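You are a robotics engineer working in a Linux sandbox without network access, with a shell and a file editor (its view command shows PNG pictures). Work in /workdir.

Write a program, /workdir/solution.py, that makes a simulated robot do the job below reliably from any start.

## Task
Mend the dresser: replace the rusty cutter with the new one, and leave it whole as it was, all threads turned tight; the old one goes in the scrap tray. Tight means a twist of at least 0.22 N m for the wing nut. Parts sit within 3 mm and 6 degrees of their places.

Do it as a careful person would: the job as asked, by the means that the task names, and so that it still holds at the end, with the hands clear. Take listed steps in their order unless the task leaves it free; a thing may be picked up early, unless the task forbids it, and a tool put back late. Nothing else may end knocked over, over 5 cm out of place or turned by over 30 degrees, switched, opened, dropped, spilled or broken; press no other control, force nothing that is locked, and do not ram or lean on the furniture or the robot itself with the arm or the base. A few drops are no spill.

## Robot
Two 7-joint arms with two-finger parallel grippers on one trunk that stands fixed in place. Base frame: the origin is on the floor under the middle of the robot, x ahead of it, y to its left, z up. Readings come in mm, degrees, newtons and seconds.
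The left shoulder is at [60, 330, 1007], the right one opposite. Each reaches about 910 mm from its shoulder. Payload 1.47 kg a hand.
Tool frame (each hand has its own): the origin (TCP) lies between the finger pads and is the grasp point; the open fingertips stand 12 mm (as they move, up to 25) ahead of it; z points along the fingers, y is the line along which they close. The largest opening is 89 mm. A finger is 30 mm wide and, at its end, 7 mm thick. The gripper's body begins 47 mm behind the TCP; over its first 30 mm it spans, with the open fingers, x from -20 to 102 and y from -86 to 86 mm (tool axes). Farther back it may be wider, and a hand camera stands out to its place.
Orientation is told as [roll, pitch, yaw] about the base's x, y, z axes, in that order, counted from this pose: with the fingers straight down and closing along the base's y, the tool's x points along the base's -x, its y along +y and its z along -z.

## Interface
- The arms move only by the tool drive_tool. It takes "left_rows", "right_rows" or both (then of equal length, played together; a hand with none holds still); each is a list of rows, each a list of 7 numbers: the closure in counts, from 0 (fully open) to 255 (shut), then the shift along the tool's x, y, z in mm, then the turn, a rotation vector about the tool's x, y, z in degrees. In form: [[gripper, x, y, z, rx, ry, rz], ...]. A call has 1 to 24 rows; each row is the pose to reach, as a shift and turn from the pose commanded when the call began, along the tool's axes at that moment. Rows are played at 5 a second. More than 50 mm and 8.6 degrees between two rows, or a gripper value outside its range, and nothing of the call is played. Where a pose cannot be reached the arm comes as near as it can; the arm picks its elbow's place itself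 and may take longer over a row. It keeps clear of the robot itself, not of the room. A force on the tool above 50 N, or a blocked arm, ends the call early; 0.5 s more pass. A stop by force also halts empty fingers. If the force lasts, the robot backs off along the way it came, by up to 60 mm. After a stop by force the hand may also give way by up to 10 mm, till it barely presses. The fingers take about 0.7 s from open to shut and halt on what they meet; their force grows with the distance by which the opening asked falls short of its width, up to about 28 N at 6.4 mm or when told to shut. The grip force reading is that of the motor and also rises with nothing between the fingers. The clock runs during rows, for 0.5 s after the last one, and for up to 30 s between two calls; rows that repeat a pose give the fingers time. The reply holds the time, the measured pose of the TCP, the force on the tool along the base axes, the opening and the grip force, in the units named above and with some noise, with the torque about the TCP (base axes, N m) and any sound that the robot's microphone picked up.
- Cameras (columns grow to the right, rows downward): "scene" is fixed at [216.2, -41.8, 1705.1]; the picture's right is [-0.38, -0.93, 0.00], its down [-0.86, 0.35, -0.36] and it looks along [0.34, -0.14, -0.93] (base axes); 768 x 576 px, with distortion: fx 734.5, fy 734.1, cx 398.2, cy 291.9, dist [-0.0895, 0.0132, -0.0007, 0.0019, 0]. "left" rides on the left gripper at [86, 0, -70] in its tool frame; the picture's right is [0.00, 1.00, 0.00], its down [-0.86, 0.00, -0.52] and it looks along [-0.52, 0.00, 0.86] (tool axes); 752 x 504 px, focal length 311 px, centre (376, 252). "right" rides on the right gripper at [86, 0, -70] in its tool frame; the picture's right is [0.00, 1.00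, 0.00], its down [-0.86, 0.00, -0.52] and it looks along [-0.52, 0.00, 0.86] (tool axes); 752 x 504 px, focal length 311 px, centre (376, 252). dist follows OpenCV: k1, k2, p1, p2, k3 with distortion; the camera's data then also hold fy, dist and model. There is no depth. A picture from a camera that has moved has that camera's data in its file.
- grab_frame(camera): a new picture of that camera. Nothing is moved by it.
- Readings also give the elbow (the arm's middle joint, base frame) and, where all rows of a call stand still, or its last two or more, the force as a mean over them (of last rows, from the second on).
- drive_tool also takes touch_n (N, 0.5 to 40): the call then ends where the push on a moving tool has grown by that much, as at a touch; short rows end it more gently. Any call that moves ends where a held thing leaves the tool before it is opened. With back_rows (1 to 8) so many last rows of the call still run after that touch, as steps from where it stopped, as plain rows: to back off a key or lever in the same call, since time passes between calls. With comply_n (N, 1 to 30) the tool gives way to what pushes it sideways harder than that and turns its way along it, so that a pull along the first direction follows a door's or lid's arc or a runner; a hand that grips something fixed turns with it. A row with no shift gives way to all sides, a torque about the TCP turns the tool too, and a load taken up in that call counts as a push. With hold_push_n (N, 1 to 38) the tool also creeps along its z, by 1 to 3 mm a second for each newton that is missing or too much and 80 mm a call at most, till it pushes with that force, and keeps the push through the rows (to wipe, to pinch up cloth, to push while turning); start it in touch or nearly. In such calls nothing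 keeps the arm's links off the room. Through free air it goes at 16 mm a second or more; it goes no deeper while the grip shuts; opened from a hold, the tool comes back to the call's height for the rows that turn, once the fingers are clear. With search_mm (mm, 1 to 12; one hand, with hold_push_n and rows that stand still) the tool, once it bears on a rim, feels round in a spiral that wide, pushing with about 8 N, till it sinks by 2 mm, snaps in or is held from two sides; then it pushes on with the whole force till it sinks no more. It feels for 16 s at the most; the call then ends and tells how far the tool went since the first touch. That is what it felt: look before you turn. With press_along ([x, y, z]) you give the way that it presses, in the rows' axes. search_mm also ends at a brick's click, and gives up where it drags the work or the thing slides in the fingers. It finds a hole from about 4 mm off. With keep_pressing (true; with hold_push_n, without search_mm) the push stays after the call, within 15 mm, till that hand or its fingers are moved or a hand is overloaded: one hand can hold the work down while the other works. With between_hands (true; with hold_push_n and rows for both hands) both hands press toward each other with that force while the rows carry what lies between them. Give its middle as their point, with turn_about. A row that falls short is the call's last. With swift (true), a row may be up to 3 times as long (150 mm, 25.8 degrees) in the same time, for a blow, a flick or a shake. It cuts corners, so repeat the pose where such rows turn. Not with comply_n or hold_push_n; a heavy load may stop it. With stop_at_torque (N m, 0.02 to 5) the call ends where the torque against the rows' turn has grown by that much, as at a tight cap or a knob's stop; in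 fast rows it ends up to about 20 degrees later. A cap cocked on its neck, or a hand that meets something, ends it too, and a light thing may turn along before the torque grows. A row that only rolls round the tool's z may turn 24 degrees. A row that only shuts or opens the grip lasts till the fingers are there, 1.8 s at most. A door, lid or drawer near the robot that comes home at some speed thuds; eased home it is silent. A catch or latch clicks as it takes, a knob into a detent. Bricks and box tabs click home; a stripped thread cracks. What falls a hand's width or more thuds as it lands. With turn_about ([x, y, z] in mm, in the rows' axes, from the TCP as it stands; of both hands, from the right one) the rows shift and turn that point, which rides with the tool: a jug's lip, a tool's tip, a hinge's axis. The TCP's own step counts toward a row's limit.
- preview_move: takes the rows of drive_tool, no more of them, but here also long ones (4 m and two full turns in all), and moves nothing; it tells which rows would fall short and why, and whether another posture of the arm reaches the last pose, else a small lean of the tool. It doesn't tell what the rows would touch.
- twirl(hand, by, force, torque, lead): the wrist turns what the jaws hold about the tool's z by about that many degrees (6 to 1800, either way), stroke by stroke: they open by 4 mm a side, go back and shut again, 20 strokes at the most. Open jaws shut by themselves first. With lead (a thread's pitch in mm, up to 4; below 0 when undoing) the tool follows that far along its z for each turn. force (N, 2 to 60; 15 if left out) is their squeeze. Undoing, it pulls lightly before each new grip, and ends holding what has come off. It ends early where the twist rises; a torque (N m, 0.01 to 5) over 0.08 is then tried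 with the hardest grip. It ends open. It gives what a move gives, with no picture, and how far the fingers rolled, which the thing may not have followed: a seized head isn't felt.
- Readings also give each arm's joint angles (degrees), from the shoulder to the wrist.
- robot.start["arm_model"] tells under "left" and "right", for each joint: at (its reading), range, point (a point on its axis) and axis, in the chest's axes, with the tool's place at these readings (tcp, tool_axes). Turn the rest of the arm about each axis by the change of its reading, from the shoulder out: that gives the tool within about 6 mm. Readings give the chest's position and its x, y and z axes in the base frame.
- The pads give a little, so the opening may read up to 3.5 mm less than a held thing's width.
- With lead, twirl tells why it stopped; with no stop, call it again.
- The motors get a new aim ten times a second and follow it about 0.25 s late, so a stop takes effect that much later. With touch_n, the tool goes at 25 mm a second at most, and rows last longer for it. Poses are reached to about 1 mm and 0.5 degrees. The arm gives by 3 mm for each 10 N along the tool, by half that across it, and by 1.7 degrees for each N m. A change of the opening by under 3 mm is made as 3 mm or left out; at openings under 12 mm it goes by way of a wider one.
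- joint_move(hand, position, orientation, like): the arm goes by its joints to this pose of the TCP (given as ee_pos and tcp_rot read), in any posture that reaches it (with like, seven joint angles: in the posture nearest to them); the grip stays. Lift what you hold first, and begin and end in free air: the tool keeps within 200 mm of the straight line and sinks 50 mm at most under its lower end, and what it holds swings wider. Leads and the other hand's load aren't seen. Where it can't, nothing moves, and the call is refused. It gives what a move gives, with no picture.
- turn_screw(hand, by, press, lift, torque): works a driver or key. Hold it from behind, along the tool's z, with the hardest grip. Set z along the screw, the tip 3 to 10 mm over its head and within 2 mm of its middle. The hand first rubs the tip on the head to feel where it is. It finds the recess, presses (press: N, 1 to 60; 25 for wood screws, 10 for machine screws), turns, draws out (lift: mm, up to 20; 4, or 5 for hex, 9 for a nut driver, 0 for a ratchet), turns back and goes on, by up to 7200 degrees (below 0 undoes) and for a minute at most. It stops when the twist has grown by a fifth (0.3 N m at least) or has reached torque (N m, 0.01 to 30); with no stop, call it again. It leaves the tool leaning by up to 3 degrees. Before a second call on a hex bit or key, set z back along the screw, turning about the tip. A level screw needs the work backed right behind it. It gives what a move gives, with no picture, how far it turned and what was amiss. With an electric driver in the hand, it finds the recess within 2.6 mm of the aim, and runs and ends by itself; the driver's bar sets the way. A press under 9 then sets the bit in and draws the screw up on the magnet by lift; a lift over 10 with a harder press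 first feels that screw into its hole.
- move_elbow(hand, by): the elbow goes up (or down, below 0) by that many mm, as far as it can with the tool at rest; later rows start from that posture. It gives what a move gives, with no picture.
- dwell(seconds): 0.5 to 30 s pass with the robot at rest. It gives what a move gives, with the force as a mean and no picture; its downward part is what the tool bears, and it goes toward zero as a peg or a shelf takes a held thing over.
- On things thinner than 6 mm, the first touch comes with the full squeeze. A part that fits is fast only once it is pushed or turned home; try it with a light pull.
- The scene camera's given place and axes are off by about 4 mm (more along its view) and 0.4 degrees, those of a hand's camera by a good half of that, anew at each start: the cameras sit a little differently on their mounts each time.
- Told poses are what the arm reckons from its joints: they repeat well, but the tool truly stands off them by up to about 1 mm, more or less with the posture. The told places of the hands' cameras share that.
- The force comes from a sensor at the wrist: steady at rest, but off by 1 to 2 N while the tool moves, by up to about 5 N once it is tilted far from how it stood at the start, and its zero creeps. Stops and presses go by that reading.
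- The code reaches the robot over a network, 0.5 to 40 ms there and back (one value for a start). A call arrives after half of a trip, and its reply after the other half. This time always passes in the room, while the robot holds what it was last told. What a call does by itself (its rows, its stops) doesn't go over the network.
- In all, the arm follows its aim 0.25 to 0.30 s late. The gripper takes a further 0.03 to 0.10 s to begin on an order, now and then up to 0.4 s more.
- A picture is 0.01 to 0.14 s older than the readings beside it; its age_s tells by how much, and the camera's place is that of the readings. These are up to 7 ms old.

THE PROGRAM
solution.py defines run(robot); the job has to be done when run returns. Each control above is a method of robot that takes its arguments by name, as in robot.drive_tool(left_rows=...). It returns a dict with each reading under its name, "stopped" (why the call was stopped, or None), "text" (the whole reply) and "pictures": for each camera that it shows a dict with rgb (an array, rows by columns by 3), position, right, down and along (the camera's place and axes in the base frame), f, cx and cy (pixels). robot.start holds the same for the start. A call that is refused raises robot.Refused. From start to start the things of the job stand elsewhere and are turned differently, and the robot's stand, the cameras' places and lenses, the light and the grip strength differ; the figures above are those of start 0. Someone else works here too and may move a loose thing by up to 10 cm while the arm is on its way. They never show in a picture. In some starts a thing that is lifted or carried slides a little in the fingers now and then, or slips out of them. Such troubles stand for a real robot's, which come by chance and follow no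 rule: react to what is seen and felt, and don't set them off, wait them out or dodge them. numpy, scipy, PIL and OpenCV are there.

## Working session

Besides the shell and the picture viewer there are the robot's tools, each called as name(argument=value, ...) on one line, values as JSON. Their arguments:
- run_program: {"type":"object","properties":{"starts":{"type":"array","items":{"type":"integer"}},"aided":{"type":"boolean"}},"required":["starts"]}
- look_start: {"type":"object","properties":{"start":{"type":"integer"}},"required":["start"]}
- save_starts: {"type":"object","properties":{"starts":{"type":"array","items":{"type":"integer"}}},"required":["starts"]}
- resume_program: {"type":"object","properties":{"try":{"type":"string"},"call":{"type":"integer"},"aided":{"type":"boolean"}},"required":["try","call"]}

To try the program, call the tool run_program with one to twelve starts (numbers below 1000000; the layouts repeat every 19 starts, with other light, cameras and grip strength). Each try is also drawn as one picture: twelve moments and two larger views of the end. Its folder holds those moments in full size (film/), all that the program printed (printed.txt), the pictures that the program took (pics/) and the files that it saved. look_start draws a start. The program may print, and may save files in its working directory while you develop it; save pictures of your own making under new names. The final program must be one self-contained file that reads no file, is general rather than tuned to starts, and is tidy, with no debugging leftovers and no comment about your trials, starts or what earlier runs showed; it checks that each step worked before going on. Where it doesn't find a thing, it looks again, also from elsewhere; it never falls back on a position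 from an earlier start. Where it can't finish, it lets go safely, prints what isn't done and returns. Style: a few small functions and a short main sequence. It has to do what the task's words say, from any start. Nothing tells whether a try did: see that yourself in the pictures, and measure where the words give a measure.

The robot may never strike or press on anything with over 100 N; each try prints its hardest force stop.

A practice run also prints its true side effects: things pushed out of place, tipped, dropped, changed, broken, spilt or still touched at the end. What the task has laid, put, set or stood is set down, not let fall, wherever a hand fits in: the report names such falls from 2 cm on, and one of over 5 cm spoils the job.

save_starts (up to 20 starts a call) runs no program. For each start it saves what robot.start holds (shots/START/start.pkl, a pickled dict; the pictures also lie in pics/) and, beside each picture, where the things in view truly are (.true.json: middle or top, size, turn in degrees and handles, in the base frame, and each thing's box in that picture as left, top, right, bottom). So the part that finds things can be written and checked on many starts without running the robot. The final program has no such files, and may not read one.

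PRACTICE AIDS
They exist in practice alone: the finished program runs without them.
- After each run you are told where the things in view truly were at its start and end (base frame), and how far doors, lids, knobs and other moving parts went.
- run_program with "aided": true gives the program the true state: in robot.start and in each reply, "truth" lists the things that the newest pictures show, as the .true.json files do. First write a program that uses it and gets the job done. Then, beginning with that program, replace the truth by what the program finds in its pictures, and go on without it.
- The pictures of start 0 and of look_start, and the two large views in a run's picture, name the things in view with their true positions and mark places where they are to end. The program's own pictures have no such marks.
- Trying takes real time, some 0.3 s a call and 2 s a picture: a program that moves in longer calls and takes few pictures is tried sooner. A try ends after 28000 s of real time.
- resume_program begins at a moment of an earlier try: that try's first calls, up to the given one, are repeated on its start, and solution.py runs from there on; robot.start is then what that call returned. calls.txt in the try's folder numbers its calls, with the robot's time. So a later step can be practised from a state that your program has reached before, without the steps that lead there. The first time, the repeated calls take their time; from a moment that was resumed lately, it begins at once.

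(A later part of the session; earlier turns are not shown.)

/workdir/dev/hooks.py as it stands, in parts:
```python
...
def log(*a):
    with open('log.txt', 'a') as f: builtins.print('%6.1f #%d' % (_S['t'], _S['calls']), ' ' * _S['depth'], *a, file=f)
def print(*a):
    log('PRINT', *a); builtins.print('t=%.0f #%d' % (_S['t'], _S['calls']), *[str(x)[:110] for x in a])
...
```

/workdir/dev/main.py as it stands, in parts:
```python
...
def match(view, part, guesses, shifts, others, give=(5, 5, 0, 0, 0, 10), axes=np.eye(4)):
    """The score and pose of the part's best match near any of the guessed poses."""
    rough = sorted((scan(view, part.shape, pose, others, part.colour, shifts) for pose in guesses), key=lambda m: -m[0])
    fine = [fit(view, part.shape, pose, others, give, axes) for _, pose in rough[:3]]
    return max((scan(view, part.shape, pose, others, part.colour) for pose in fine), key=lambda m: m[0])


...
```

run_program(starts=[0,1,2,3,4,6,7,8,9,10,11,12], aided=true)

```text
start 0: the program ran to its end; ended at 471 s after 240 calls; force stops 0; side effects: none; picture: runs/015_start0/film.png
truly, at the start (base frame, mm): new cutter middle [466.0, -275.0, 770.0], turned 118.0 degrees; side plate middle [610.0, -130.0, 828.0], turned -90.0 degrees; wing nut middle [610.0, -148.0, 842.0], turned -90.0 degrees; rusty cutter middle [610.0, -148.0, 814.0], turned -90.0 degrees; scrap tray top [582.0, -278.0, 764.0], turned 124.0 degrees; scrap tray middle [582.0, -278.0, 774.0], turned 124.0 degrees
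truly, at the end (base frame, mm): new cutter middle [610.0, -149.0, 814.0], turned -180.0 degrees; side plate middle [610.0, -131.0, 828.0], turned -90.0 degrees; wing nut middle [610.0, -148.0, 842.0], turned -130.0 degrees; rusty cutter middle [581.0, -276.0, 774.0], turned -150.0 degrees; scrap tray top [582.0, -278.0, 764.0], turned 124.0 degrees; scrap tray middle [582.0, -278.0, 774.0], turned 124.0 degrees; leaflet middle [795.0, -134.0, 893.0], turned -94.0 degrees; microfibre cloth middle [621.0, 279.0, 763.0], its own corners [[447.0, 440.0, 763.0], [462.0, 116.0, 764.0], [785.0, 125.0, 763.0], [770.0, 448.0, 765.0]], 100% lying open
t=263 #134 Setback: the side plate is no longer between the fingers
t=306 #158 Setback: the wing nut slipped from the fingers
t=471 #240 The dresser is mended.

start 1: the program ran to its end; ended at 180 s after 107 calls; force stops 0; side effects: wd cheek is still touched; picture: runs/015_start1/film.png
truly, at the start (base frame, mm): new cutter middle [521.0, -283.0, 770.0], turned 95.0 degrees; side plate middle [610.0, -130.0, 828.0], turned -90.0 degrees; wing nut middle [610.0, -148.0, 842.0], turned -90.0 degrees; rusty cutter middle [610.0, -148.0, 814.0], turned -90.0 degrees; scrap tray top [501.0, -132.0, 764.0], turned -109.0 degrees; scrap tray middle [501.0, -132.0, 774.0], turned -109.0 degrees; microfibre cloth middle [621.0, 279.0, 763.0], its own corners [[447.0, 440.0, 763.0], [462.0, 116.0, 764.0], [785.0, 125.0, 763.0], [770.0, 448.0, 765.0]], 100% lying open
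truly, at the end (base frame, mm): new cutter middle [521.0, -283.0, 770.0], turned 95.0 degrees; side plate middle [611.0, -130.0, 872.0], turned -90.0 degrees; wing nut middle [470.0, 21.0, 770.0], turned 90.0 degrees; rusty cutter middle [610.0, -148.0, 814.0], turned -90.0 degrees; scrap tray top [501.0, -132.0, 764.0], turned -109.0 degrees; scrap tray middle [501.0, -132.0, 774.0], turned -109.0 degrees; leaflet middle [876.0, -130.0, 893.0], turned -94.0 degrees; microfibre cloth middle [621.0, 279.0, 763.0], its own corners [[447.0, 440.0, 763.0], [462.0, 116.0, 764.0], [785.0, 125.0, 763.0], [770.0, 448.0, 765.0]], 100% lying open
t=179 #93 Setback: it found no way there; nothing moved
t=179 #93 Setback: it found no way there; nothing moved
t=179 #93 Setback: it found no way there; nothing moved
t=179 #93 Setback: it found no way there; nothing moved
t=179 #93 Setback: it found no way there; nothing moved
t=179 #93 Setback: it found no way there; nothing moved
t=179 #93 Setback: it found no way there; nothing moved
t=179 #93 Setback: it found no way there; nothing moved
t=179 #93 Setback: it found no way there; nothing moved
t=179 #93 Setback: it found no way there; nothing moved
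t=179 #93 Setback: it found no way there; nothing moved
t=179 #93 Setback: it found no way there; nothing moved
t=179 #93 Setback: it found no way there; nothing moved
t=179 #93 Setback: it found no way there; nothing moved
t=179 #93 Not done: take the side plate off; put the rusty cutter in the scrap tray; fit the new cutter; put the side plate back;

start 2: the program ran to its end; ended at 464 s after 235 calls; force stops 0; side effects: none; picture: runs/015_start2/film.png
truly, at the start (base frame, mm): new cutter middle [453.0, -342.0, 770.0], turned -50.0 degrees; side plate middle [560.0, -230.0, 828.0], turned -90.0 degrees; wing nut middle [560.0, -248.0, 842.0], turned -90.0 degrees; rusty cutter middle [560.0, -248.0, 814.0], turned -90.0 degrees; scrap tray top [563.0, -367.0, 764.0], turned 110.0 degrees; microfibre cloth middle [571.0, 179.0, 763.0], its own corners [[397.0, 340.0, 763.0], [412.0, 16.0, 764.0], [735.0, 25.0, 763.0], [720.0, 348.0, 765.0]], 100% lying open; scrap tray middle [563.0, -367.0, 774.0], turned 110.0 degrees
truly, at the end (base frame, mm): new cutter middle [560.0, -248.0, 814.0], turned 22.0 degrees; side plate middle [560.0, -231.0, 828.0], turned -90.0 degrees; wing nut middle [560.0, -248.0, 842.0], turned -132.0 degrees; rusty cutter middle [563.0, -366.0, 774.0], turned -165.0 degrees; scrap tray top [563.0, -367.0, 764.0], turned 110.0 degrees; scrap tray middle [563.0, -367.0, 774.0], turned 110.0 degrees; leaflet middle [782.0, -211.0, 893.0], turned -97.0 degrees; microfibre cloth middle [571.0, 179.0, 763.0], its own corners [[397.0, 340.0, 763.0], [412.0, 16.0, 764.0], [735.0, 25.0, 763.0], [720.0, 348.0, 765.0]], 100% lying open
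t=271 #137 Setback: the side plate slipped from the fingers
t=464 #235 The dresser is mended.

start 3: the program ran to its end; ended at 435 s after 205 calls; force stops 0; side effects: none; picture: runs/015_start3/film.png
truly, at the start (base frame, mm): new cutter middle [493.0, -265.0, 770.0], turned 41.0 degrees; side plate middle [610.0, -180.0, 828.0], turned -90.0 degrees; wing nut middle [610.0, -198.0, 842.0], turned -90.0 degrees; rusty cutter middle [610.0, -198.0, 814.0], turned -90.0 degrees; scrap tray top [649.0, -292.0, 764.0], turned 89.0 degrees
truly, at the end (base frame, mm): new cutter middle [610.0, -198.0, 814.0], turned -73.0 degrees; side plate middle [473.0, 3.0, 764.0], turned -76.0 degrees; wing nut middle [501.0, -87.0, 770.0], turned 88.0 degrees; rusty cutter middle [651.0, -289.0, 774.0], turned 30.0 degrees; scrap tray top [649.0, -292.0, 764.0], turned 89.0 degrees; leaflet middle [822.0, -177.0, 893.0], turned -92.0 degrees; scrap tray middle [649.0, -292.0, 774.0], turned 89.0 degrees
t=263 #131 Setback: the new cutter does not sit in its place
t=290 #146 Setback: the new cutter does not sit in its place
t=316 #161 Setback: the new cutter does not sit in its place
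t=327 #167 Setback: the new cutter slipped from the fingers
t=362 #181 Setback: the new cutter is not in sight
t=398 #193 Setback: the new cutter is not in sight
t=435 #205 Setback: the new cutter is not in sight
t=435 #205 Not done: fit the new cutter; put the side plate back; screw the wing nut on tight

start 4: the program ran to its end; ended at 443 s after 225 calls; force stops 0; side effects: none; picture: runs/015_start4/film.png
truly, at the start (base frame, mm): new cutter middle [345.0, -265.0, 770.0], turned 177.0 degrees; side plate middle [510.0, -130.0, 828.0], turned -90.0 degrees; wing nut middle [510.0, -148.0, 842.0], turned -90.0 degrees; rusty cutter middle [510.0, -148.0, 814.0], turned -90.0 degrees; scrap tray top [525.0, -265.0, 764.0], turned -172.0 degrees; scrap tray middle [525.0, -265.0, 774.0], turned -172.0 degrees; microfibre cloth middle [521.0, 279.0, 763.0], its own corners [[347.0, 440.0, 763.0], [362.0, 116.0, 764.0], [685.0, 125.0, 763.0], [670.0, 448.0, 765.0]], 100% lying open; leaflet middle [762.0, -104.0, 893.0], turned -89.0 degrees
truly, at the end (base frame, mm): new cutter middle [510.0, -149.0, 814.0], turned 136.0 degrees; side plate middle [510.0, -131.0, 828.0], turned -90.0 degrees; wing nut middle [510.0, -148.0, 842.0], turned 50.0 degrees; rusty cutter middle [524.0, -264.0, 774.0], turned -45.0 degrees; scrap tray top [525.0, -265.0, 764.0], turned -172.0 degrees; scrap tray middle [525.0, -265.0, 774.0], turned -172.0 degrees; leaflet middle [762.0, -104.0, 893.0], turned -89.0 degrees; microfibre cloth middle [521.0, 279.0, 763.0], its own corners [[347.0, 440.0, 763.0], [362.0, 116.0, 764.0], [685.0, 125.0, 763.0], [670.0, 448.0, 765.0]], 100% lying open
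t=291 #150 Setback: the wing nut is no longer between the fingers
t=443 #225 The dresser is mended.

start 6: the program ran to its end; ended at 564 s after 280 calls; force stops 0; side effects: none; picture: runs/015_start6/film.png
truly, at the start (base frame, mm): new cutter middle [448.0, -211.0, 770.0], turned 5.0 degrees; side plate middle [610.0, -180.0, 828.0], turned -90.0 degrees; wing nut middle [610.0, -198.0, 842.0], turned -90.0 degrees; rusty cutter middle [610.0, -198.0, 814.0], turned -90.0 degrees; scrap tray top [600.0, -296.0, 764.0], turned -21.0 degrees; scrap tray middle [600.0, -296.0, 774.0], turned -21.0 degrees; microfibre cloth middle [621.0, 229.0, 763.0], its own corners [[447.0, 390.0, 763.0], [462.0, 66.0, 764.0], [785.0, 75.0, 763.0], [770.0, 398.0, 765.0]], 100% lying open
truly, at the end (base frame, mm): new cutter middle [610.0, -199.0, 814.0], turned 45.0 degrees; side plate middle [610.0, -180.0, 828.0], turned -90.0 degrees; wing nut middle [610.0, -198.0, 845.0], turned -118.0 degrees; rusty cutter middle [601.0, -296.0, 774.0], turned -120.0 degrees; scrap tray top [600.0, -296.0, 764.0], turned -21.0 degrees; scrap tray middle [600.0, -296.0, 774.0], turned -21.0 degrees; leaflet middle [879.0, -184.0, 893.0], turned -89.0 degrees
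t=383 #194 Setback: the wing nut does not get tight
t=416 #209 Setback: the wing nut is not in sight
t=446 #223 Setback: the wing nut is not in sight
t=475 #237 Setback: the wing nut is not in sight
t=504 #251 Setback: the wing nut is not in sight
t=534 #265 Setback: the wing nut is not in sight
t=563 #279 Setback: the wing nut is not in sight
t=564 #280 Not done: screw the wing nut on tight

start 7: the program ran to its end; ended at 457 s after 232 calls; force stops 0; side effects: none; picture: runs/015_start7/film.png
truly, at the start (base frame, mm): new cutter middle [545.0, -94.0, 770.0], turned -84.0 degrees; side plate middle [610.0, -180.0, 828.0], turned -90.0 degrees; wing nut middle [610.0, -198.0, 842.0], turned -90.0 degrees; rusty cutter middle [610.0, -198.0, 814.0], turned -90.0 degrees; scrap tray top [635.0, -312.0, 764.0], turned -90.0 degrees; scrap tray middle [635.0, -312.0, 774.0], turned -90.0 degrees; microfibre cloth middle [621.0, 229.0, 763.0], its own corners [[447.0, 390.0, 763.0], [462.0, 66.0, 764.0], [785.0, 75.0, 763.0], [770.0, 398.0, 765.0]], 100% lying open
truly, at the end (base frame, mm): new cutter middle [610.0, -198.0, 814.0], turned -1.0 degrees; side plate middle [610.0, -180.0, 828.0], turned -90.0 degrees; wing nut middle [610.0, -198.0, 842.0], turned 57.0 degrees; rusty cutter middle [636.0, -313.0, 774.0], turned -180.0 degrees; scrap tray top [635.0, -312.0, 764.0], turned -90.0 degrees; scrap tray middle [635.0, -312.0, 774.0], turned -90.0 degrees; leaflet middle [826.0, -182.0, 893.0], turned -86.0 degrees; microfibre cloth middle [621.0, 229.0, 763.0], its own corners [[447.0, 390.0, 763.0], [462.0, 66.0, 764.0], [785.0, 75.0, 763.0], [770.0, 398.0, 765.0]], 100% lying open
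t=163 #84 Setback: the wing nut slipped from the fingers
t=457 #232 The dresser is mended.

start 8: the program ran to its end; ended at 416 s after 216 calls; force stops 0; side effects: none; picture: runs/015_start8/film.png
truly, at the start (base frame, mm): new cutter middle [617.0, -172.0, 770.0], turned 61.0 degrees; side plate middle [710.0, -130.0, 828.0], turned -90.0 degrees; wing nut middle [710.0, -148.0, 842.0], turned -90.0 degrees; rusty cutter middle [710.0, -148.0, 814.0], turned -90.0 degrees; scrap tray top [720.0, -233.0, 764.0], turned 173.0 degrees; scrap tray middle [720.0, -233.0, 774.0], turned 173.0 degrees
truly, at the end (base frame, mm): new cutter middle [710.0, -148.0, 814.0], turned 22.0 degrees; side plate middle [710.0, -130.0, 828.0], turned -90.0 degrees; wing nut middle [710.0, -148.0, 842.0], turned 51.0 degrees; rusty cutter middle [720.0, -235.0, 774.0], turned -90.0 degrees; scrap tray top [720.0, -233.0, 764.0], turned 173.0 degrees; scrap tray middle [720.0, -233.0, 774.0], turned 173.0 degrees; leaflet middle [946.0, -142.0, 893.0], turned -86.0 degrees; microfibre cloth middle [721.0, 279.0, 763.0], its own corners [[547.0, 440.0, 763.0], [562.0, 116.0, 764.0], [885.0, 125.0, 763.0], [870.0, 448.0, 765.0]], 100% lying open
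t=416 #216 The dresser is mended.

start 9: the program ran to its end; ended at 471 s after 236 calls; force stops 0; side effects: none; picture: runs/015_start9/film.png
truly, at the start (base frame, mm): new cutter middle [429.0, -345.0, 770.0], turned -68.0 degrees; side plate middle [560.0, -230.0, 828.0], turned -90.0 degrees; wing nut middle [560.0, -248.0, 842.0], turned -90.0 degrees; rusty cutter middle [560.0, -248.0, 814.0], turned -90.0 degrees; scrap tray top [587.0, -332.0, 764.0], turned -90.0 degrees; scrap tray middle [587.0, -332.0, 774.0], turned -90.0 degrees
truly, at the end (base frame, mm): new cutter middle [560.0, -249.0, 814.0], turned 68.0 degrees; side plate middle [560.0, -231.0, 828.0], turned -89.0 degrees; wing nut middle [560.0, -248.0, 842.0], turned 53.0 degrees; rusty cutter middle [587.0, -333.0, 774.0], turned -44.0 degrees; scrap tray top [587.0, -332.0, 764.0], turned -90.0 degrees; scrap tray middle [587.0, -332.0, 774.0], turned -90.0 degrees; leaflet middle [789.0, -241.0, 893.0], turned -90.0 degrees; microfibre cloth middle [571.0, 179.0, 763.0], its own corners [[397.0, 340.0, 763.0], [412.0, 16.0, 764.0], [735.0, 25.0, 763.0], [720.0, 348.0, 765.0]], 100% lying open
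t=186 #94 Setback: the side plate slipped from the fingers
t=471 #236 The dresser is mended.

start 10: the program ran to its end; ended at 422 s after 210 calls; force stops 0; side effects: none; picture: runs/015_start10/film.png
truly, at the start (base frame, mm): new cutter middle [522.0, -255.0, 770.0], turned -172.0 degrees; side plate middle [610.0, -180.0, 828.0], turned -90.0 degrees; wing nut middle [610.0, -198.0, 842.0], turned -90.0 degrees; rusty cutter middle [610.0, -198.0, 814.0], turned -90.0 degrees; scrap tray top [635.0, -312.0, 764.0], turned -90.0 degrees; scrap tray middle [635.0, -312.0, 774.0], turned -90.0 degrees
truly, at the end (base frame, mm): new cutter middle [610.0, -198.0, 814.0], turned -90.0 degrees; side plate middle [610.0, -181.0, 828.0], turned -90.0 degrees; wing nut middle [610.0, -198.0, 842.0], turned -125.0 degrees; rusty cutter middle [638.0, -314.0, 774.0], turned -180.0 degrees; scrap tray top [635.0, -312.0, 764.0], turned -90.0 degrees; scrap tray middle [635.0, -312.0, 774.0], turned -90.0 degrees; leaflet middle [856.0, -188.0, 893.0], turned -91.0 degrees; microfibre cloth middle [621.0, 229.0, 763.0], its own corners [[447.0, 390.0, 763.0], [462.0, 66.0, 764.0], [785.0, 75.0, 763.0], [770.0, 398.0, 765.0]], 100% lying open
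t=422 #210 The dresser is mended.

start 11: the program ran to its end; ended at 459 s after 226 calls; force stops 0; side effects: none; picture: runs/015_start11/film.png
truly, at the start (base frame, mm): new cutter middle [530.0, -132.0, 770.0], turned -134.0 degrees; side plate middle [610.0, -180.0, 828.0], turned -90.0 degrees; wing nut middle [610.0, -198.0, 842.0], turned -90.0 degrees; rusty cutter middle [610.0, -198.0, 814.0], turned -90.0 degrees; scrap tray top [620.0, -291.0, 764.0], turned -158.0 degrees; microfibre cloth middle [621.0, 229.0, 763.0], its own corners [[447.0, 390.0, 763.0], [462.0, 66.0, 764.0], [785.0, 75.0, 763.0], [770.0, 398.0, 765.0]], 100% lying open
truly, at the end (base frame, mm): new cutter middle [610.0, -198.0, 814.0], turned 157.0 degrees; side plate middle [610.0, -181.0, 828.0], turned -90.0 degrees; wing nut middle [610.0, -198.0, 842.0], turned 47.0 degrees; rusty cutter middle [618.0, -291.0, 774.0], turned 75.0 degrees; scrap tray top [620.0, -291.0, 764.0], turned -158.0 degrees; scrap tray middle [620.0, -291.0, 774.0], turned -158.0 degrees; leaflet middle [844.0, -181.0, 893.0], turned -97.0 degrees; microfibre cloth middle [621.0, 229.0, 763.0], its own corners [[447.0, 390.0, 763.0], [462.0, 66.0, 764.0], [785.0, 75.0, 763.0], [770.0, 398.0, 765.0]], 100% lying open
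t=236 #117 Setback: the new cutter is no longer between the fingers
t=459 #226 The dresser is mended.

start 12: the program ran to its end; ended at 426 s after 216 calls; force stops 0; side effects: none; picture: runs/015_start12/film.png
truly, at the start (base frame, mm): new cutter middle [370.0, -291.0, 770.0], turned 131.0 degrees; side plate middle [510.0, -230.0, 828.0], turned -90.0 degrees; wing nut middle [510.0, -248.0, 842.0], turned -90.0 degrees; rusty cutter middle [510.0, -248.0, 814.0], turned -90.0 degrees; scrap tray top [517.0, -373.0, 764.0], turned 137.0 degrees; scrap tray middle [517.0, -373.0, 774.0], turned 137.0 degrees; microfibre cloth middle [521.0, 179.0, 763.0], its own corners [[347.0, 340.0, 763.0], [362.0, 16.0, 764.0], [685.0, 25.0, 763.0], [670.0, 348.0, 765.0]], 100% lying open; leaflet middle [730.0, -205.0, 893.0], turned -84.0 degrees
truly, at the end (base frame, mm): new cutter middle [510.0, -248.0, 814.0], turned 179.0 degrees; side plate middle [510.0, -231.0, 828.0], turned -90.0 degrees; wing nut middle [510.0, -248.0, 842.0], turned 52.0 degrees; rusty cutter middle [518.0, -372.0, 774.0], turned -135.0 degrees; scrap tray top [517.0, -373.0, 764.0], turned 137.0 degrees; scrap tray middle [517.0, -373.0, 774.0], turned 137.0 degrees; leaflet middle [730.0, -205.0, 893.0], turned -84.0 degrees; microfibre cloth middle [521.0, 179.0, 763.0], its own corners [[347.0, 340.0, 763.0], [362.0, 16.0, 764.0], [685.0, 25.0, 763.0], [670.0, 348.0, 765.0]], 100% lying open; charger clip jaw middle [610.0, 420.0, 772.0], turned to -0.0 degrees (shut 0.0, open 22.0)
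truly, parts that move: charger clip jaw turns from 0 (shut) to 22 (open) degrees: -0 at the start, -0 to -0 on the way, -0 at the end
t=426 #216 The dresser is mended.
```

```bash
cd /workdir/runs; cat > /workdir/dev/lg.py <<'E'
import sys,re
run=sys.argv[1]; a=int(sys.argv[2]); b=int(sys.argv[3]); pat=sys.argv[4] if len(sys.argv)>4 else None
for l in open(f'/workdir/runs/{run}/log.txt'):
    m=re.match(r'\s*[\d.]+ #(\d+)',l)
    if m and a<=int(m.group(1))<=b:
        l=l.rstrip()
        if 'PIC' in l and pat:
            head=re.match(r'.*?PIC \d+ \[.*?\] \[.*?\]',l).group(0); l=head+' '+' '.join(x for x in re.findall(r'(?:new |side|wing|rust|scra)\[.*?\]/\S+',l) if any(x.startswith(p) for p in pat.split(',')))
        if pat and ('< match' in l or '< detect' in l) and not any(p in l for p in pat.split(',')): continue
        l=re.sub(r'stopped in row (\d+) \(right hand\):',r'STOP\1',l); l=re.sub(r'\.0\b','',l); l=re.sub(r' +',' ',l).replace(', ',',')
        print(l[:230])
E
python3 ../dev/lg.py 015_start1 88 94 side,wing; echo; python3 ../dev/lg.py 015_start0 130 166 side,wing
```

```text
 169.3 #88 PIC 6 [469.5,22.3,896.4] [0,0,-74.6] side[610,-130,828]/-90/0 wing[470,21,770]/90/0
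 169.3 #88 < match . wing nut = (0.55,<[471.6 21.8 760.9] y-86.2 t0.2>)
 169.3 #88 > take . side plate
 169.3 #88 < choose_grip . side plate <[ 611.2 -129.8 824.9] y-89.8 t0> = (<[ 611.2 -129.8 851.2] y-89.8 t0>,46,30,True)
 169.3 #88 < choose_grip . side plate <[ 611.2 -129.8 824.9] y-89.8 t0> = (<[ 611.2 -129.8 851.2] y-89.8 t0>,46,30,True)
 172.3 #89 . joint [611.3,-130.3,896.2] [0.1,0.1,-89.7] F [0.3,0.4,0.2] M 0 o 28.9 el -135
 173.5 #90 . drive [611.2,-130,896.1] [0.2,0.1,-89.7] F [0.4,0.1,0] M 0.01 o 45.6 el -135
 175.8 #91 . drive {'touch_n': 6} [611,-130.1,851.3] [0.1,0.1,-89.7] F [0.1,0,0.3] M 0.01 o 45.6 el -125
 177.2 #92 . drive [610.9,-130.1,851.4] [0.1,0.1,-89.7] F [0.1,0,0.4] M 0.02 o 30 el -125
 179.4 #93 . drive [611.2,-129.9,895.8] [0.1,0.1,-89.7] F [0.1,0,-1.2] M 0 o 30 el -135
 179.4 #93 < take = True
 179.4 #93 < free_spot . = [720.8 -37.3 760.9]
 179.4 #93 > set_down . [720.8 -37.3 760.9]
 179.4 #93 PRINT Setback: it found no way there; nothing moved
 179.4 #93 > recover .
 179.4 #93 < free_spot . = [720.8 -37.3 760.9]
 179.4 #93 > set_down . [720.8 -37.3 760.9]
 179.4 #93 PRINT Setback: it found no way there; nothing moved
 179.4 #93 > recover .
 179.4 #93 < free_spot . = [720.8 -37.3 760.9]
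 179.4 #93 > set_down . [720.8 -37.3 760.9]
 179.4 #93 PRINT Setback: it found no way there; nothing moved
 179.4 #93 > recover .
 179.4 #93 < free_spot . = [720.8 -37.3 760.9]
 179.4 #93 > set_down . [720.8 -37.3 760.9]
 179.4 #93 PRINT Setback: it found no way there; nothing moved
 179.4 #93 > recover .
 179.4 #93 < free_spot . = [720.8 -37.3 760.9]
 179.4 #93 > set_down . [720.8 -37.3 760.9]
 179.4 #93 PRINT Setback: it found no way there; nothing moved
 179.4 #93 > recover .
 179.4 #93 < free_spot . = [720.8 -37.3 760.9]
 179.4 #93 > set_down . [720.8 -37.3 760.9]
 179.4 #93 PRINT Setback: it found no way there; nothing moved
 179.4 #93 > recover .
 179.4 #93 < free_spot . = [720.8 -37.3 760.9]
 179.4 #93 > set_down . [720.8 -37.3 760.9]
 179.4 #93 PRINT Setback: it found no way there; nothing moved
 179.4 #93 > recover .
 179.4 #93 < free_spot . = [720.8 -37.3 760.9]
 179.4 #93 > set_down . [720.8 -37.3 760.9]
 179.4 #93 PRINT Setback: it found no way there; nothing moved
 179.4 #93 > recover .
 179.4 #93 < free_spot . = [720.8 -37.3 760.9]
 179.4 #93 > set_down . [720.8 -37.3 760.9]
 179.4 #93 PRINT Setback: it found no way there; nothing moved
 179.4 #93 > recover .
 179.4 #93 < free_spot . = [720.8 -37.3 760.9]
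 179.4 #93 > set_down . [720.8 -37.3 760.9]
 179.4 #93 PRINT Setback: it found no way there; nothing moved
 179.4 #93 > recover .
 179.4 #93 < free_spot . = [720.8 -37.3 760.9]
 179.4 #93 > set_down . [720.8 -37.3 760.9]
 179.4 #93 PRINT Setback: it found no way there; nothing moved
 179.4 #93 > recover .
 179.4 #93 < free_spot . = [720.8 -37.3 760.9]
 179.4 #93 > set_down . [720.8 -37.3 760.9]
 179.4 #93 PRINT Setback: it found no way there; nothing moved
 179.4 #93 > recover .
 179.4 #93 < free_spot . = [720.8 -37.3 760.9]
 179.4 #93 > set_down . [720.8 -37.3 760.9]
 179.4 #93 PRINT Setback: it found no way there; nothing moved
 179.4 #93 > recover .
 179.4 #93 < free_spot . = [720.8 -37.3 760.9]
 179.4 #93 > set_down . [720.8 -37.3 760.9]
 179.4 #93 PRINT Setback: it found no way there; nothing moved
 179.4 #93 PRINT Not done: take the side plate off; put the rusty cutter in the scrap tray; fit the new cutter; put the side plate back; screw the wing nut on tight
 179.4 #93 cpu 15.848287255999999

 255.3 #130 . joint [511.3,55.9,895.4] [0,-0.3,-60.8] F [0.8,-0.1,0.2] M 0 o 52.1 el -110
 255.3 #130 < choose_grip . side plate <[512. 54.9 760.3] y-60.7 t0.1> = (<[512. 54.9 786.6] y-60.7 t0>,46,30,True)
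 255.3 #131 PIC 14 [511.3,55.9,895.4] [0,-0.3,-60.8] side[512,53,764]/-60/0 wing[501,-38,770]/88/0
 255.3 #131 < match . wing nut = (0.54,<[500.5 -35.8 760.3] y-91.4 t0.2>)
 255.3 #131 < match . side plate = (0.89,<[511.8 54.8 760.3] y-60.7 t0.1>)
 255.3 #131 < choose_grip . side plate <[511.8 54.8 760.3] y-60.7 t0.1> = (<[511.8 54.8 786.6] y-60.7 t0>,46,30,True)
 257.7 #132 . drive [511.6,54.6,895.4] [0,-0.2,-60.9] F [0.6,-0.1,0] M 0.01 o 46 el -110
 262.7 #133 . drive {'touch_n': 6} [511.9,54.2,786.9] [0,-0.3,-60.9] F [0.5,0.3,0.2] M 0.02 o 46 el -85
 262.7 #134 PIC 15 [511.9,54.2,786.9] [0,-0.3,-60.9] side[455,32,764]/-76/0 wing[501,-38,770]/88/0
 262.7 #134 < match . side plate = (-0.40,<[506.3 51.3 760.3] y-61.5 t0.1>)
 262.7 #134 < match . side plate = (0.91,<[455.4 34. 760.3] y-75.7 t0>)
 262.7 #134 < detect . . side plate = (0.91,<[455.4 34. 760.3] y-75.7 t0>)
 262.7 #134 PRINT Setback: the side plate is no longer between the fingers
 262.7 #134 > recover .
 267.6 #135 . drive [511.9,54.3,895.7] [0.1,-0.2,-60.9] F [0.3,0.2,0] M 0.01 o 46 el -110
 267.6 #135 > mount . side plate
 267.6 #135 > take . side plate
 267.6 #135 < choose_grip . side plate <[455.4 34. 760.3] y-75.7 t0> = (<[455.4 34. 786.6] y-75.7 t0>,46,30,True)
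 268.8 #136 . joint [454.8,33.7,894.8] [0.2,0,-75.6] F [0.4,-0.1,-0.1] M 0 o 46 el -122
 268.8 #136 < choose_grip . side plate <[455.4 34. 760.3] y-75.7 t0> = (<[455.4 34. 786.6] y-75.7 t0>,46,30,True)
 268.8 #137 PIC 16 [454.8,33.7,894.8] [0.2,0,-75.6] side[455,32,764]/-76/0 wing[501,-38,770]/88/0
 268.8 #137 < match . wing nut = (0.70,<[501.1 -36.2 760.3] y-91.2 t0.2>)
 268.8 #137 < match . side plate = (0.83,<[455.8 34.5 760.3] y-75.7 t0>)
 268.8 #137 < choose_grip . side plate <[455.8 34.5 760.3] y-75.7 t0> = (<[455.8 34.5 786.6] y-75.7 t0>,46,30,True)
 270.8 #138 . joint [455.8,34.9,895] [0.1,-0.1,-75.5] F [0.1,-0.1,0.1] M 0.01 o 46 el -121
 275.8 #139 . drive {'touch_n': 6} [455.6,34.8,786.2] [0.1,-0.1,-75.5] F [0.6,0,0.1] M 0.02 o 46 el -90
 275.8 #140 PIC 17 [455.6,34.8,786.2] [0.1,-0.1,-75.5] side[455,32,764]/-76/0 wing[501,-38,770]/88/0
 275.8 #140 < match . side plate = (0.89,<[455.7 33.8 760.3] y-75.8 t0>)
 277.4 #141 . drive [455.6,34.4,786.9] [0.2,-0.1,-76] F [0.5,0.6,0.4] M 0 o 30 el -89
 281.8 #142 . drive [455.8,34,895] [0.1,-0.1,-75.9] F [0.5,0.2,-1.1] M 0.01 o 30 el -122
 281.8 #142 < take = True
 281.8 #142 > thread_on . side plate -8
 283.3 #143 . joint [610.5,-127.5,894.7] [0,-0.3,-90.3] F [0.7,-0.1,-1.1] M 0 o 30 el -134
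 284.2 #144 . drive [610.6,-127.9,881.5] [0,-0.2,-90.4] F [0.4,0.3,-1.1] M 0.01 o 30 el -131
 284.2 #145 PIC 18 [610.6,-127.9,881.5] [0,-0.2,-90.4] side[611,-130,858]/-91/0 wing[501,-38,770]/88/0
 284.2 #145 < match . side plate = (0.79,<[ 611. -127.9 855.2] y-90.7 t0.5>)
 284.2 #145 grasp [ -0.1 0.4 -26.3 -0.2 0.6 -0.3] mount [-0.1 -1.5 1.2 0. 0.1 0.1]
 285.5 #146 . drive [610.2,-128.9,877.7] [0.3,-0.9,-89.9] F [0.4,0.2,-1.2] M 0 o 30 el -129
 289.4 #147 . drive {'touch_n': 6} [610.4,-128.2,851.4] [0.2,-0.5,-89.9] F [0.5,0.2,0.2] M 0.01 o 30 el -125 STOP16 the force on the tool changed by as much as was asked; the commanded pose now lies on the row's line,as far along 
 290.6 #148 . drive [610.4,-128.2,851.4] [0.2,-0.6,-89.8] F [0.4,0.2,0.1] M 0.01 o 44.3 el -125
 292.2 #149 . drive [610.1,-129,895.6] [0.3,-0.5,-89.9] F [0.5,0.1,-0.1] M 0 o 44.3 el -133
 292.2 #150 PIC 19 [610.1,-129,895.6] [0.3,-0.5,-89.9] side[610,-131,828]/-90/0 wing[501,-38,770]/88/0
 292.2 #150 < match . side plate = (0.83,<[ 611.3 -128.3 824.3] y-90.1 t0>)
 292.2 #150 < seated . side plate = True
 292.2 #150 > screw_on .
 292.2 #150 > take . wing nut
 292.2 #150 < choose_grip . wing nut <[501.1 -36.2 760.3] y-91.2 t0.2> = (<[501.1 -36.2 787.4] y-91.2 t0>,33,17,True)
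 293.8 #151 . joint [501.3,-35.8,895.4] [0,0,-91.2] F [0.2,0.4,0.1] M 0 o 44.3 el -123
 293.8 #151 < choose_grip . wing nut <[501.1 -36.2 760.3] y-91.2 t0.2> = (<[501.1 -36.2 787.4] y-91.2 t0>,33,17,True)
 293.8 #152 PIC 20 [501.3,-35.8,895.4] [0,0,-91.2] side[610,-131,828]/-90/0 wing[501,-38,770]/88/0
 293.8 #152 < match . wing nut = (0.65,<[501.4 -35.4 760.3] y-92.4 t0.2>)
 293.8 #152 < choose_grip . wing nut <[501.4 -35.4 760.3] y-92.4 t0.2> = (<[501.4 -35.4 787.4] y-92.4 t0>,33,17,True)
 295.3 #153 . joint [501.4,-35.8,895] [-0.1,0,-92.4] F [0.4,0.3,0] M 0 o 44.3 el -125
 296.5 #154 . drive [501.5,-35.8,895.1] [-0.1,0,-92.4] F [0.4,0.1,-0.1] M 0 o 33.2 el -125
 301.5 #155 . drive {'touch_n': 6} [501.6,-35.2,787.1] [-0.1,0,-92.4] F [0.5,0.1,-0.1] M 0.01 o 33.2 el -96
 301.5 #156 PIC 21 [501.6,-35.2,787.1] [-0.1,0,-92.4] side[610,-131,828]/-90/0 wing[501,-38,770]/88/0
 301.5 #156 < match . wing nut = (0.75,<[501. -36.2 760.3] y-91.4 t0.2>)
 303.3 #157 . drive [501.5,-35.1,787.2] [-0.1,0,-92.4] F [0.6,0.2,0.1] M 0.01 o 16.8 el -96
 305.6 #158 . drive [501.4,-35.1,841.2] [-0.1,0,-92.4] F [0.4,0.3,0] M 0.01 o 0 el -111 STOP10 the held thing left the tool; the commanded pose is now the measured one
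 305.6 #158 PRINT Setback: the wing nut slipped from the fingers
 305.6 #158 > recover .
 306.9 #159 . drive [501.4,-35.2,841.2] [-0.1,0,-92.4] F [0.5,0.4,-0.2] M 0.01 o 39.9 el -111
 308.7 #160 . drive [501.7,-34.8,895.9] [-0.1,0,-92.3] F [0.5,0.4,0] M -0.01 o 39.9 el -126
 308.7 #160 > screw_on .
 308.7 #160 > take . wing nut
 309.8 #161 . joint [560.6,-197.8,1010.9] [0.2,0.4,-90.3] F [0.6,-0.2,0.1] M 0 o 39.9 el -176
 311.2 #162 . drive [560.5,-196.6,1010.3] [0,-0.1,-90.2] F [0.4,0.4,0.1] M -0.01 o 88.8 el -175
 311.2 #163 PIC 22 [560.5,-196.6,1010.3] [0,-0.1,-90.2] side[610,-131,828]/-90/0 wing[502,-38,770]/105/0
 311.2 #163 < match . wing nut = (-0.22,<[ 752.1 -357.1 760.3] y108.1 t0>)
 311.2 #163 < detect . . wing nut = (0,None)
 313.8 #164 . joint [610.8,-195.9,1010] [-0.1,-0.1,-90.2] F [0.6,-0.1,0] M 0 o 88.8 el -179
 313.8 #165 PIC 23 [610.8,-195.9,1010] [-0.1,-0.1,-90.2] side[610,-131,828]/-90/0 wing[502,-38,770]/105/0
 313.8 #165 < detect . . wing nut = (0,None)
 319.3 #166 . joint [550.8,-96,1010.1] [-0.1,0,89.7] F [0.4,0.1,0.2] M 0 o 88.8 el -153
```

```bash
cd /workdir/runs; python3 ../dev/lg.py 015_start3 122 172 new; echo; python3 ../dev/lg.py 015_start6 174 197 wing | grep -v "o 54"
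```

```text
 247.5 #122 . drive [611.7,-198,882.7] [0.1,-0.3,-101.9] F [0.3,0.1,-1.1] M 0 o 36.5 el -154
 247.5 #123 PIC 12 [611.7,-198,882.7] [0.1,-0.3,-101.9] new [612,-198,861]/-87/0
 247.5 #123 < match . new cutter = (0.51,<[ 612.4 -193.8 853.1] y-132.3 t0.4>)
 247.5 #123 grasp [ -4.4 -0.2 -29.6 0.1 0.6 -30.4] mount [ 1.9 -1.2 1.4 -0.2 0.4 0.3]
 249.4 #124 . drive [611.6,-201.9,884.2] [-0.2,-0.4,-82.8] F [0.3,0.2,-1.1] M -0.01 o 36.5 el -164
 249.4 #125 PIC 13 [611.6,-201.9,884.2] [-0.2,-0.4,-82.8] new [612,-202,863]/-68/0
 249.4 #125 < match . new cutter = (0.52,<[ 611.5 -198.1 854.3] y-113.4 t0.3>)
 249.4 #125 grasp [ -4. 0.5 -29.8 0.3 0.2 -30.6] mount [ 1.9 -1.2 1.4 -0.2 0.4 0.3]
 250.6 #126 . drive [610.9,-201.9,881] [-0.3,0.1,-82.4] F [0.1,0.4,-1.1] M 0.01 o 36.5 el -164
 252.1 #127 . drive {'touch_n': 6} [611.6,-201.5,878.3] [-0.3,0.1,-82.4] F [0.1,0.4,0.2] M 0.01 o 36.5 el -164 STOP5 the force on the tool changed by as much as was asked; the commanded pose now lies on the row's line,as far along
 260.3 #128 . drive {'hold_push_n': 8,'search_mm': 4} [610.2,-198,835.2] [0,-0.5,-82.5] F [0.2,0.4,-0.2] M 0.01 o 36.5 el -152 STOP4 it sank and bears again,or is held from two sides; the commanded pose is now the measured one
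 261.4 #129 . drive [610.2,-198,835.2] [0,-0.5,-82.5] F [0.2,0.3,0] M 0 o 50.9 el -152
 263.2 #130 . drive [610.2,-197.4,895] [0.1,-0.5,-82.5] F [0,0.4,-0.1] M -0.01 o 50.9 el -163
 263.2 #131 PIC 14 [610.2,-197.4,895] [0.1,-0.5,-82.5] new [610,-198,814]/-68/0
 263.2 #131 < match . new cutter = (0.45,<[ 610.9 -195.4 803.9] y-90.6 t0>)
 263.2 #131 < seated . new cutter = False
 263.2 #131 PRINT Setback: the new cutter does not sit in its place
 263.2 #131 > recover .
 264.6 #132 . drive [610.2,-197.8,894.8] [0,-0.5,-82.5] F [0,0.2,-0.2] M 0 o 50.9 el -163
 264.6 #132 > mount . new cutter
 264.6 #132 > take . new cutter
 264.6 #132 < choose_grip . new cutter <[ 610.9 -195.4 803.9] y-90.6 t0> = (<[ 610.9 -195.4 831.6] y-90.6 t0>,54,38,True)
 264.6 #132 < choose_grip . new cutter <[ 610.9 -195.4 803.9] y-90.6 t0> = (<[ 610.9 -195.4 831.6] y-90.6 t0>,54,38,True)
 266.9 #133 . joint [610.7,-196.2,895] [-0.1,-0.1,-90.5] F [0,0.4,0] M 0 o 50.9 el -156
 267.9 #134 . drive [610.7,-196.1,895] [-0.1,-0.1,-90.5] F [-0.1,0.2,-0.1] M 0 o 54.1 el -156
 271 #135 . drive {'touch_n': 6} [610.9,-195.4,831.6] [-0.2,-0.1,-90.5] F [0,0.3,-0.2] M 0 o 54.1 el -142
 272.8 #136 . drive [610.5,-195.2,831.6] [-0.2,-0.1,-90.5] F [0.2,0.3,0] M -0.01 o 37.1 el -142
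 275.5 #137 . drive [610.8,-195.2,895.1] [-0.2,-0.1,-90.5] F [0.1,0.3,-0.9] M 0 o 37.1 el -155
 275.5 #137 < take = True
 275.5 #137 > thread_on . new cutter -28
 276.3 #138 . joint [610.5,-197.6,894.8] [-0.2,-0.1,-90.5] F [0.4,0.1,-1] M 0 o 37.1 el -156
 277.3 #139 . drive [610.3,-197.2,882.5] [-0.2,-0.1,-90.5] F [0,0,-1.1] M 0 o 37.1 el -153
 277.3 #140 PIC 15 [610.3,-197.2,882.5] [-0.2,-0.1,-90.5] new [610,-200,865]/-68/0
 277.3 #140 < match . new cutter = (0.54,<[ 610.8 -196.8 855.9] y-90.8 t0.5>)
 277.3 #140 grasp [ -0.4 0.6 -26.6 0.5 -0.3 -0.3] mount [ 1.9 -1.2 1.4 -0.2 0.4 0.3]
 278.8 #141 . drive [611,-198.3,877.8] [-0.4,0.4,-90.5] F [0.4,0.2,-1.1] M 0 o 37.1 el -153
 280.3 #142 . drive {'touch_n': 6} [611.1,-198.2,874.6] [-0.4,0.4,-90.5] F [0.5,0.2,0] M -0.01 o 37.1 el -152 STOP5 the force on the tool changed by as much as was asked; the commanded pose now lies on the row's line,as far along 
 286.5 #143 . drive {'hold_push_n': 8,'search_mm': 4} [610.4,-195.2,831.7] [-0.5,0.2,-90.5] F [-0.3,0.5,0.7] M 0 o 37.1 el -143 STOP4 it sank and bears again,or is held from two sides; the commanded pose is now the measured one
 287.6 #144 . drive [610.4,-195.3,831.7] [-0.6,0.2,-90.5] F [0.1,0.3,0.3] M 0 o 50.9 el -143
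 289.6 #145 . drive [610.6,-195.3,895.1] [-0.5,0.2,-90.5] F [0,0.6,0] M 0 o 50.9 el -154
 289.6 #146 PIC 16 [610.6,-195.3,895.1] [-0.5,0.2,-90.5] new [610,-198,814]/-68/0
 289.6 #146 < match . new cutter = (0.43,<[ 610.8 -195.2 803.9] y-69.3 t0>)
 289.6 #146 < seated . new cutter = False
 289.6 #146 PRINT Setback: the new cutter does not sit in its place
 289.6 #146 > recover .
 291 #147 . drive [610.6,-195.5,894.6] [-0.6,0.2,-90.5] F [0.1,0.2,0] M -0.01 o 50.9 el -154
 291 #147 > mount . new cutter
 291 #147 > take . new cutter
 291 #147 < choose_grip . new cutter <[ 610.8 -195.2 803.9] y-69.3 t0> = (<[ 610.8 -195.2 831.6] y-90.6 t0>,54,38,True)
 291 #147 < choose_grip . new cutter <[ 610.8 -195.2 803.9] y-69.3 t0> = (<[ 610.8 -195.2 831.6] y-90.6 t0>,54,38,True)
 293.2 #148 . joint [610.6,-195.7,894.9] [0.1,-0.1,-90.5] F [0.1,0.5,0] M 0 o 50.9 el -154
 294.2 #149 . drive [610.6,-195.6,894.9] [0.1,-0.1,-90.5] F [0.1,0.5,-0.1] M -0.01 o 53.8 el -154
 297.4 #150 . drive {'touch_n': 6} [610.5,-195.4,831.3] [0.1,-0.1,-90.5] F [0.1,0.2,0.2] M 0 o 53.8 el -141
 298.5 #151 . drive [610.4,-195.4,831.8] [0.1,-0.1,-90.5] F [0.1,0.4,0.1] M 0 o 37.1 el -142
 301.3 #152 . drive [611.1,-195.4,895.2] [0.1,-0.1,-90.5] F [0.1,0,-1.3] M 0 o 37.1 el -153
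 301.3 #152 < take = True
 301.3 #152 > thread_on . new cutter -28
 302.1 #153 . joint [610.7,-197.6,895.3] [0.1,-0.1,-89.5] F [0.2,0.1,-1] M 0 o 37.1 el -155
 303.1 #154 . drive [610.3,-198,882.5] [0.1,-0.1,-89.5] F [0.2,0.5,-0.9] M 0 o 37.1 el -153
 303.1 #155 PIC 17 [610.3,-198,882.5] [0.1,-0.1,-89.5] new [610,-201,865]/-67/0
 303.1 #155 < match . new cutter = (0.53,<[ 610.5 -197.3 855.8] y-67.5 t0.5>)
 303.1 #155 grasp [ -0.7 0.1 -26.7 0. -0.4 22. ] mount [ 1.9 -1.2 1.4 -0.2 0.4 0.3]
 304.6 #156 . drive [610.6,-197.9,877.5] [0,0.4,-90] F [0.2,0.1,-1.3] M 0 o 37.1 el -153
 306.1 #157 . drive {'touch_n': 6} [610.9,-198,874.6] [0,0.4,-90] F [0.4,0.1,0] M 0 o 37.1 el -151 STOP5 the force on the tool changed by as much as was asked; the commanded pose now lies on the row's line,as far along as t
 312.6 #158 . drive {'hold_push_n': 8,'search_mm': 4} [610.4,-195.6,831.6] [0,0.3,-90] F [-0.2,0.4,0.4] M -0.01 o 37.1 el -143 STOP4 it sank and bears again,or is held from two sides; the commanded pose is now the measured one
 313.8 #159 . drive [610.4,-195.6,831.5] [0,0.3,-90] F [0.2,0.2,0.2] M -0.01 o 51.5 el -143
 315.7 #160 . drive [611.1,-196,895.2] [0,0.4,-90] F [0.4,0.3,-0.2] M 0 o 51.5 el -154
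 315.7 #161 PIC 18 [611.1,-196,895.2] [0,0.4,-90] new [610,-198,814]/-68/0
 315.7 #161 < match . new cutter = (0.49,<[ 610.8 -195.4 803.9] y-90.6 t0>)
 315.7 #161 < seated . new cutter = False
 315.7 #161 PRINT Setback: the new cutter does not sit in its place
 315.7 #161 > recover .
 317.1 #162 . drive [611,-196,894.7] [0,0.3,-90] F [0.2,0.1,0] M 0 o 51.5 el -154
 317.1 #162 > mount . new cutter
 317.1 #162 > take . new cutter
 317.1 #162 < choose_grip . new cutter <[ 610.8 -195.4 803.9] y-90.6 t0> = (<[ 610.8 -195.4 831.6] y-90.6 t0>,54,38,True)
 317.1 #162 < choose_grip . new cutter <[ 610.8 -195.4 803.9] y-90.6 t0> = (<[ 610.8 -195.4 831.6] y-90.6 t0>,54,38,True)
 319.2 #163 . joint [610.9,-195.9,894.8] [0.2,-0.1,-90.6] F [0.3,0.2,-0.1] M -0.01 o 51.5 el -153
 320.2 #164 . drive [610.9,-195.8,894.8] [0.2,-0.1,-90.6] F [0.3,0.5,0.1] M -0.01 o 54.4 el -153
 323.4 #165 . drive {'touch_n': 6} [611.1,-195.7,831.7] [0.1,-0.1,-90.6] F [0.2,0.2,0.2] M -0.01 o 54.4 el -142
 324.5 #166 . drive [610.4,-195.7,831.6] [0,-0.1,-90.6] F [-2,-0.1,0.4] M 0 o 37.1 el -142
 327 #167 . drive [611,-196,890.9] [0.2,-0.1,-90.6] F [0.3,0.2,-0.1] M -0.01 o 0 el -152 STOP11 the held thing left the tool; the commanded pose is now the measured one
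 327 #167 PRINT Setback: the new cutter slipped from the fingers
 327 #167 > recover .
 328.4 #168 . drive [611,-195.9,890.9] [0.2,-0.1,-90.6] F [0.4,0,-0.2] M 0 o 40 el -152
 328.4 #168 > mount . new cutter
 328.4 #168 > take . new cutter
 329.6 #169 . joint [561,-247.5,1010] [0.2,0,-90.7] F [0.1,-0.4,-0.6] M 0 o 40 el -181
 330.9 #170 . drive [560.8,-247.6,1009.8] [0.1,-0.1,-90.7] F [-0.1,0.1,-0.1] M 0 o 89 el -182
 330.9 #171 PIC 19 [560.8,-247.6,1009.8] [0.1,-0.1,-90.7] new [610,-198,814]/-73/0
 330.9 #171 < match . new cutter = (0.03,<[ 613.1 -319.1 763.9] y-4.5 t0>)
 330.9 #171 < match . new cutter = (-0.00,<[ 624.3 -266.1 763.9] y19 t0>)
 330.9 #171 < match . new cutter = (0.06,<[ 683. -276.8 763.9] y8.2 t0>)
 330.9 #171 < match . new cutter = (0.07,<[ 382.9 -260.3 759.9] y13.8 t0>)
 330.9 #171 < detect . . new cutter = (0.07,<[ 382.9 -260.3 759.9] y13.8 t0>)
 335.1 #172 . joint [611,-247.1,1009.5] [0,-0.1,-90.6] F [-0.2,0.3,-0.1] M 0 o 89 el -189

 346.1 #174 . drive {'stop_at_torque': 0.15} [610,-197.7,857.8] [0.3,1.6,98.7] F [2.1,-2.3,0.3] M 0.03 o 16.5 el -88
 347.4 #175 . drive [609.5,-196.9,858.3] [0.3,1.6,99.2] F [-0.3,-0.4,0.2] M 0.01 o 53.7 el -88
 349.9 #176 . drive [609.6,-197.4,858.1] [-0.5,-1.3,-80.8] F [-0.1,0,0.1] M -0.01 o 53.7 el -137
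 351.3 #177 . drive [609.8,-197.4,858.1] [-0.5,-1.3,-80.8] F [0.4,-0.2,0.1] M -0.01 o 16.5 el -137
 354.7 #178 . drive {'stop_at_torque': 0.15} [609.8,-197.6,857.6] [0.8,0.5,139.3] F [0,-1,0.1] M -0.06 o 16.5 el -96 STOP13 the torque grew by the amount asked; the commanded pose is now the measured one
 356.4 #179 . drive [609.8,-197.7,857.6] [0.7,0.5,135.4] F [-0.2,-0.6,0.2] M 0.02 o 16.5 el -95
 358.1 #180 . drive [609.9,-197.6,857.6] [0.8,0.6,131.4] F [-0.6,-0.7,0.2] M 0.03 o 16.5 el -95
 359.9 #181 . drive [609.9,-197.7,857.6] [0.7,0.5,127.6] F [-0.4,-0.4,0.2] M 0.02 o 16.5 el -94
 361.7 #182 . drive [609.8,-197.7,857.6] [0.5,0.7,123.4] F [-0.1,-0.3,0.2] M 0.04 o 16.5 el -93
 363.4 #183 . drive [609.8,-197.6,857.6] [0.6,0.8,119.5] F [0.4,-0.9,0] M 0.06 o 16.5 el -93
 365.2 #184 . drive [609.9,-197.7,857.5] [0.5,0.7,115.6] F [-0.2,-0.5,0.2] M 0.03 o 16.5 el -92
 366.9 #185 . drive [610,-197.7,857.5] [0.5,0.7,111.3] F [-0.3,-0.6,0.3] M 0.03 o 16.5 el -92
 368.7 #186 . drive [610,-197.7,857.5] [0.5,0.7,107.3] F [-0.4,-0.4,0.1] M 0.04 o 16.5 el -92
 370.4 #187 . drive [609.9,-197.7,857.5] [0.3,0.8,103.5] F [-0.7,-0.2,0.3] M 0.05 o 16.5 el -91
 372.2 #188 . drive [609.9,-197.6,857.5] [0.3,1,99.6] F [-0.5,-0.4,0.2] M 0.07 o 16.5 el -89
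 373.9 #189 . drive [609.9,-197.7,857.5] [0.2,0.8,95.6] F [0,-0.2,0.2] M 0.02 o 16.5 el -89
 375.7 #190 . drive [609.9,-197.7,857.5] [0.2,0.9,91.3] F [-0.2,-0.5,0.1] M 0.03 o 16.5 el -89
 377.4 #191 . drive [610,-197.7,857.5] [0.3,1,87.5] F [-0.5,-0.4,0.2] M 0.09 o 16.5 el -89
 379.2 #192 . drive [609.9,-197.7,857.5] [0.1,0.9,83.2] F [-0.3,-0.2,0.2] M 0.01 o 16.5 el -87
 380.9 #193 . drive [609.9,-197.7,857.5] [0.1,0.9,79.4] F [-0.3,-0.2,0.2] M 0.03 o 16.5 el -87
 382.7 #194 . drive [610,-197.7,857.5] [0.1,0.9,75.4] F [-0.3,-0.3,0.1] M 0.05 o 16.5 el -86
 382.7 #194 PRINT Setback: the wing nut does not get tight
 382.7 #194 > recover .
 383.8 #195 . drive [610,-197.7,857.5] [0.1,0.9,75.4] F [-0.2,-0.3,0.1] M 0 o 39.7 el -86
 385.2 #196 . drive [610,-197.1,895] [0,0.9,75.4] F [-0.2,-0.1,0.3] M 0 o 39.7 el -93
 385.2 #196 > screw_on .
 385.2 #196 > take . wing nut
 389.6 #197 . joint [560.6,-249.2,1010] [0.1,0.1,-89.7] F [-0.1,-0.2,0.1] M 0 o 39.7 el -184
```

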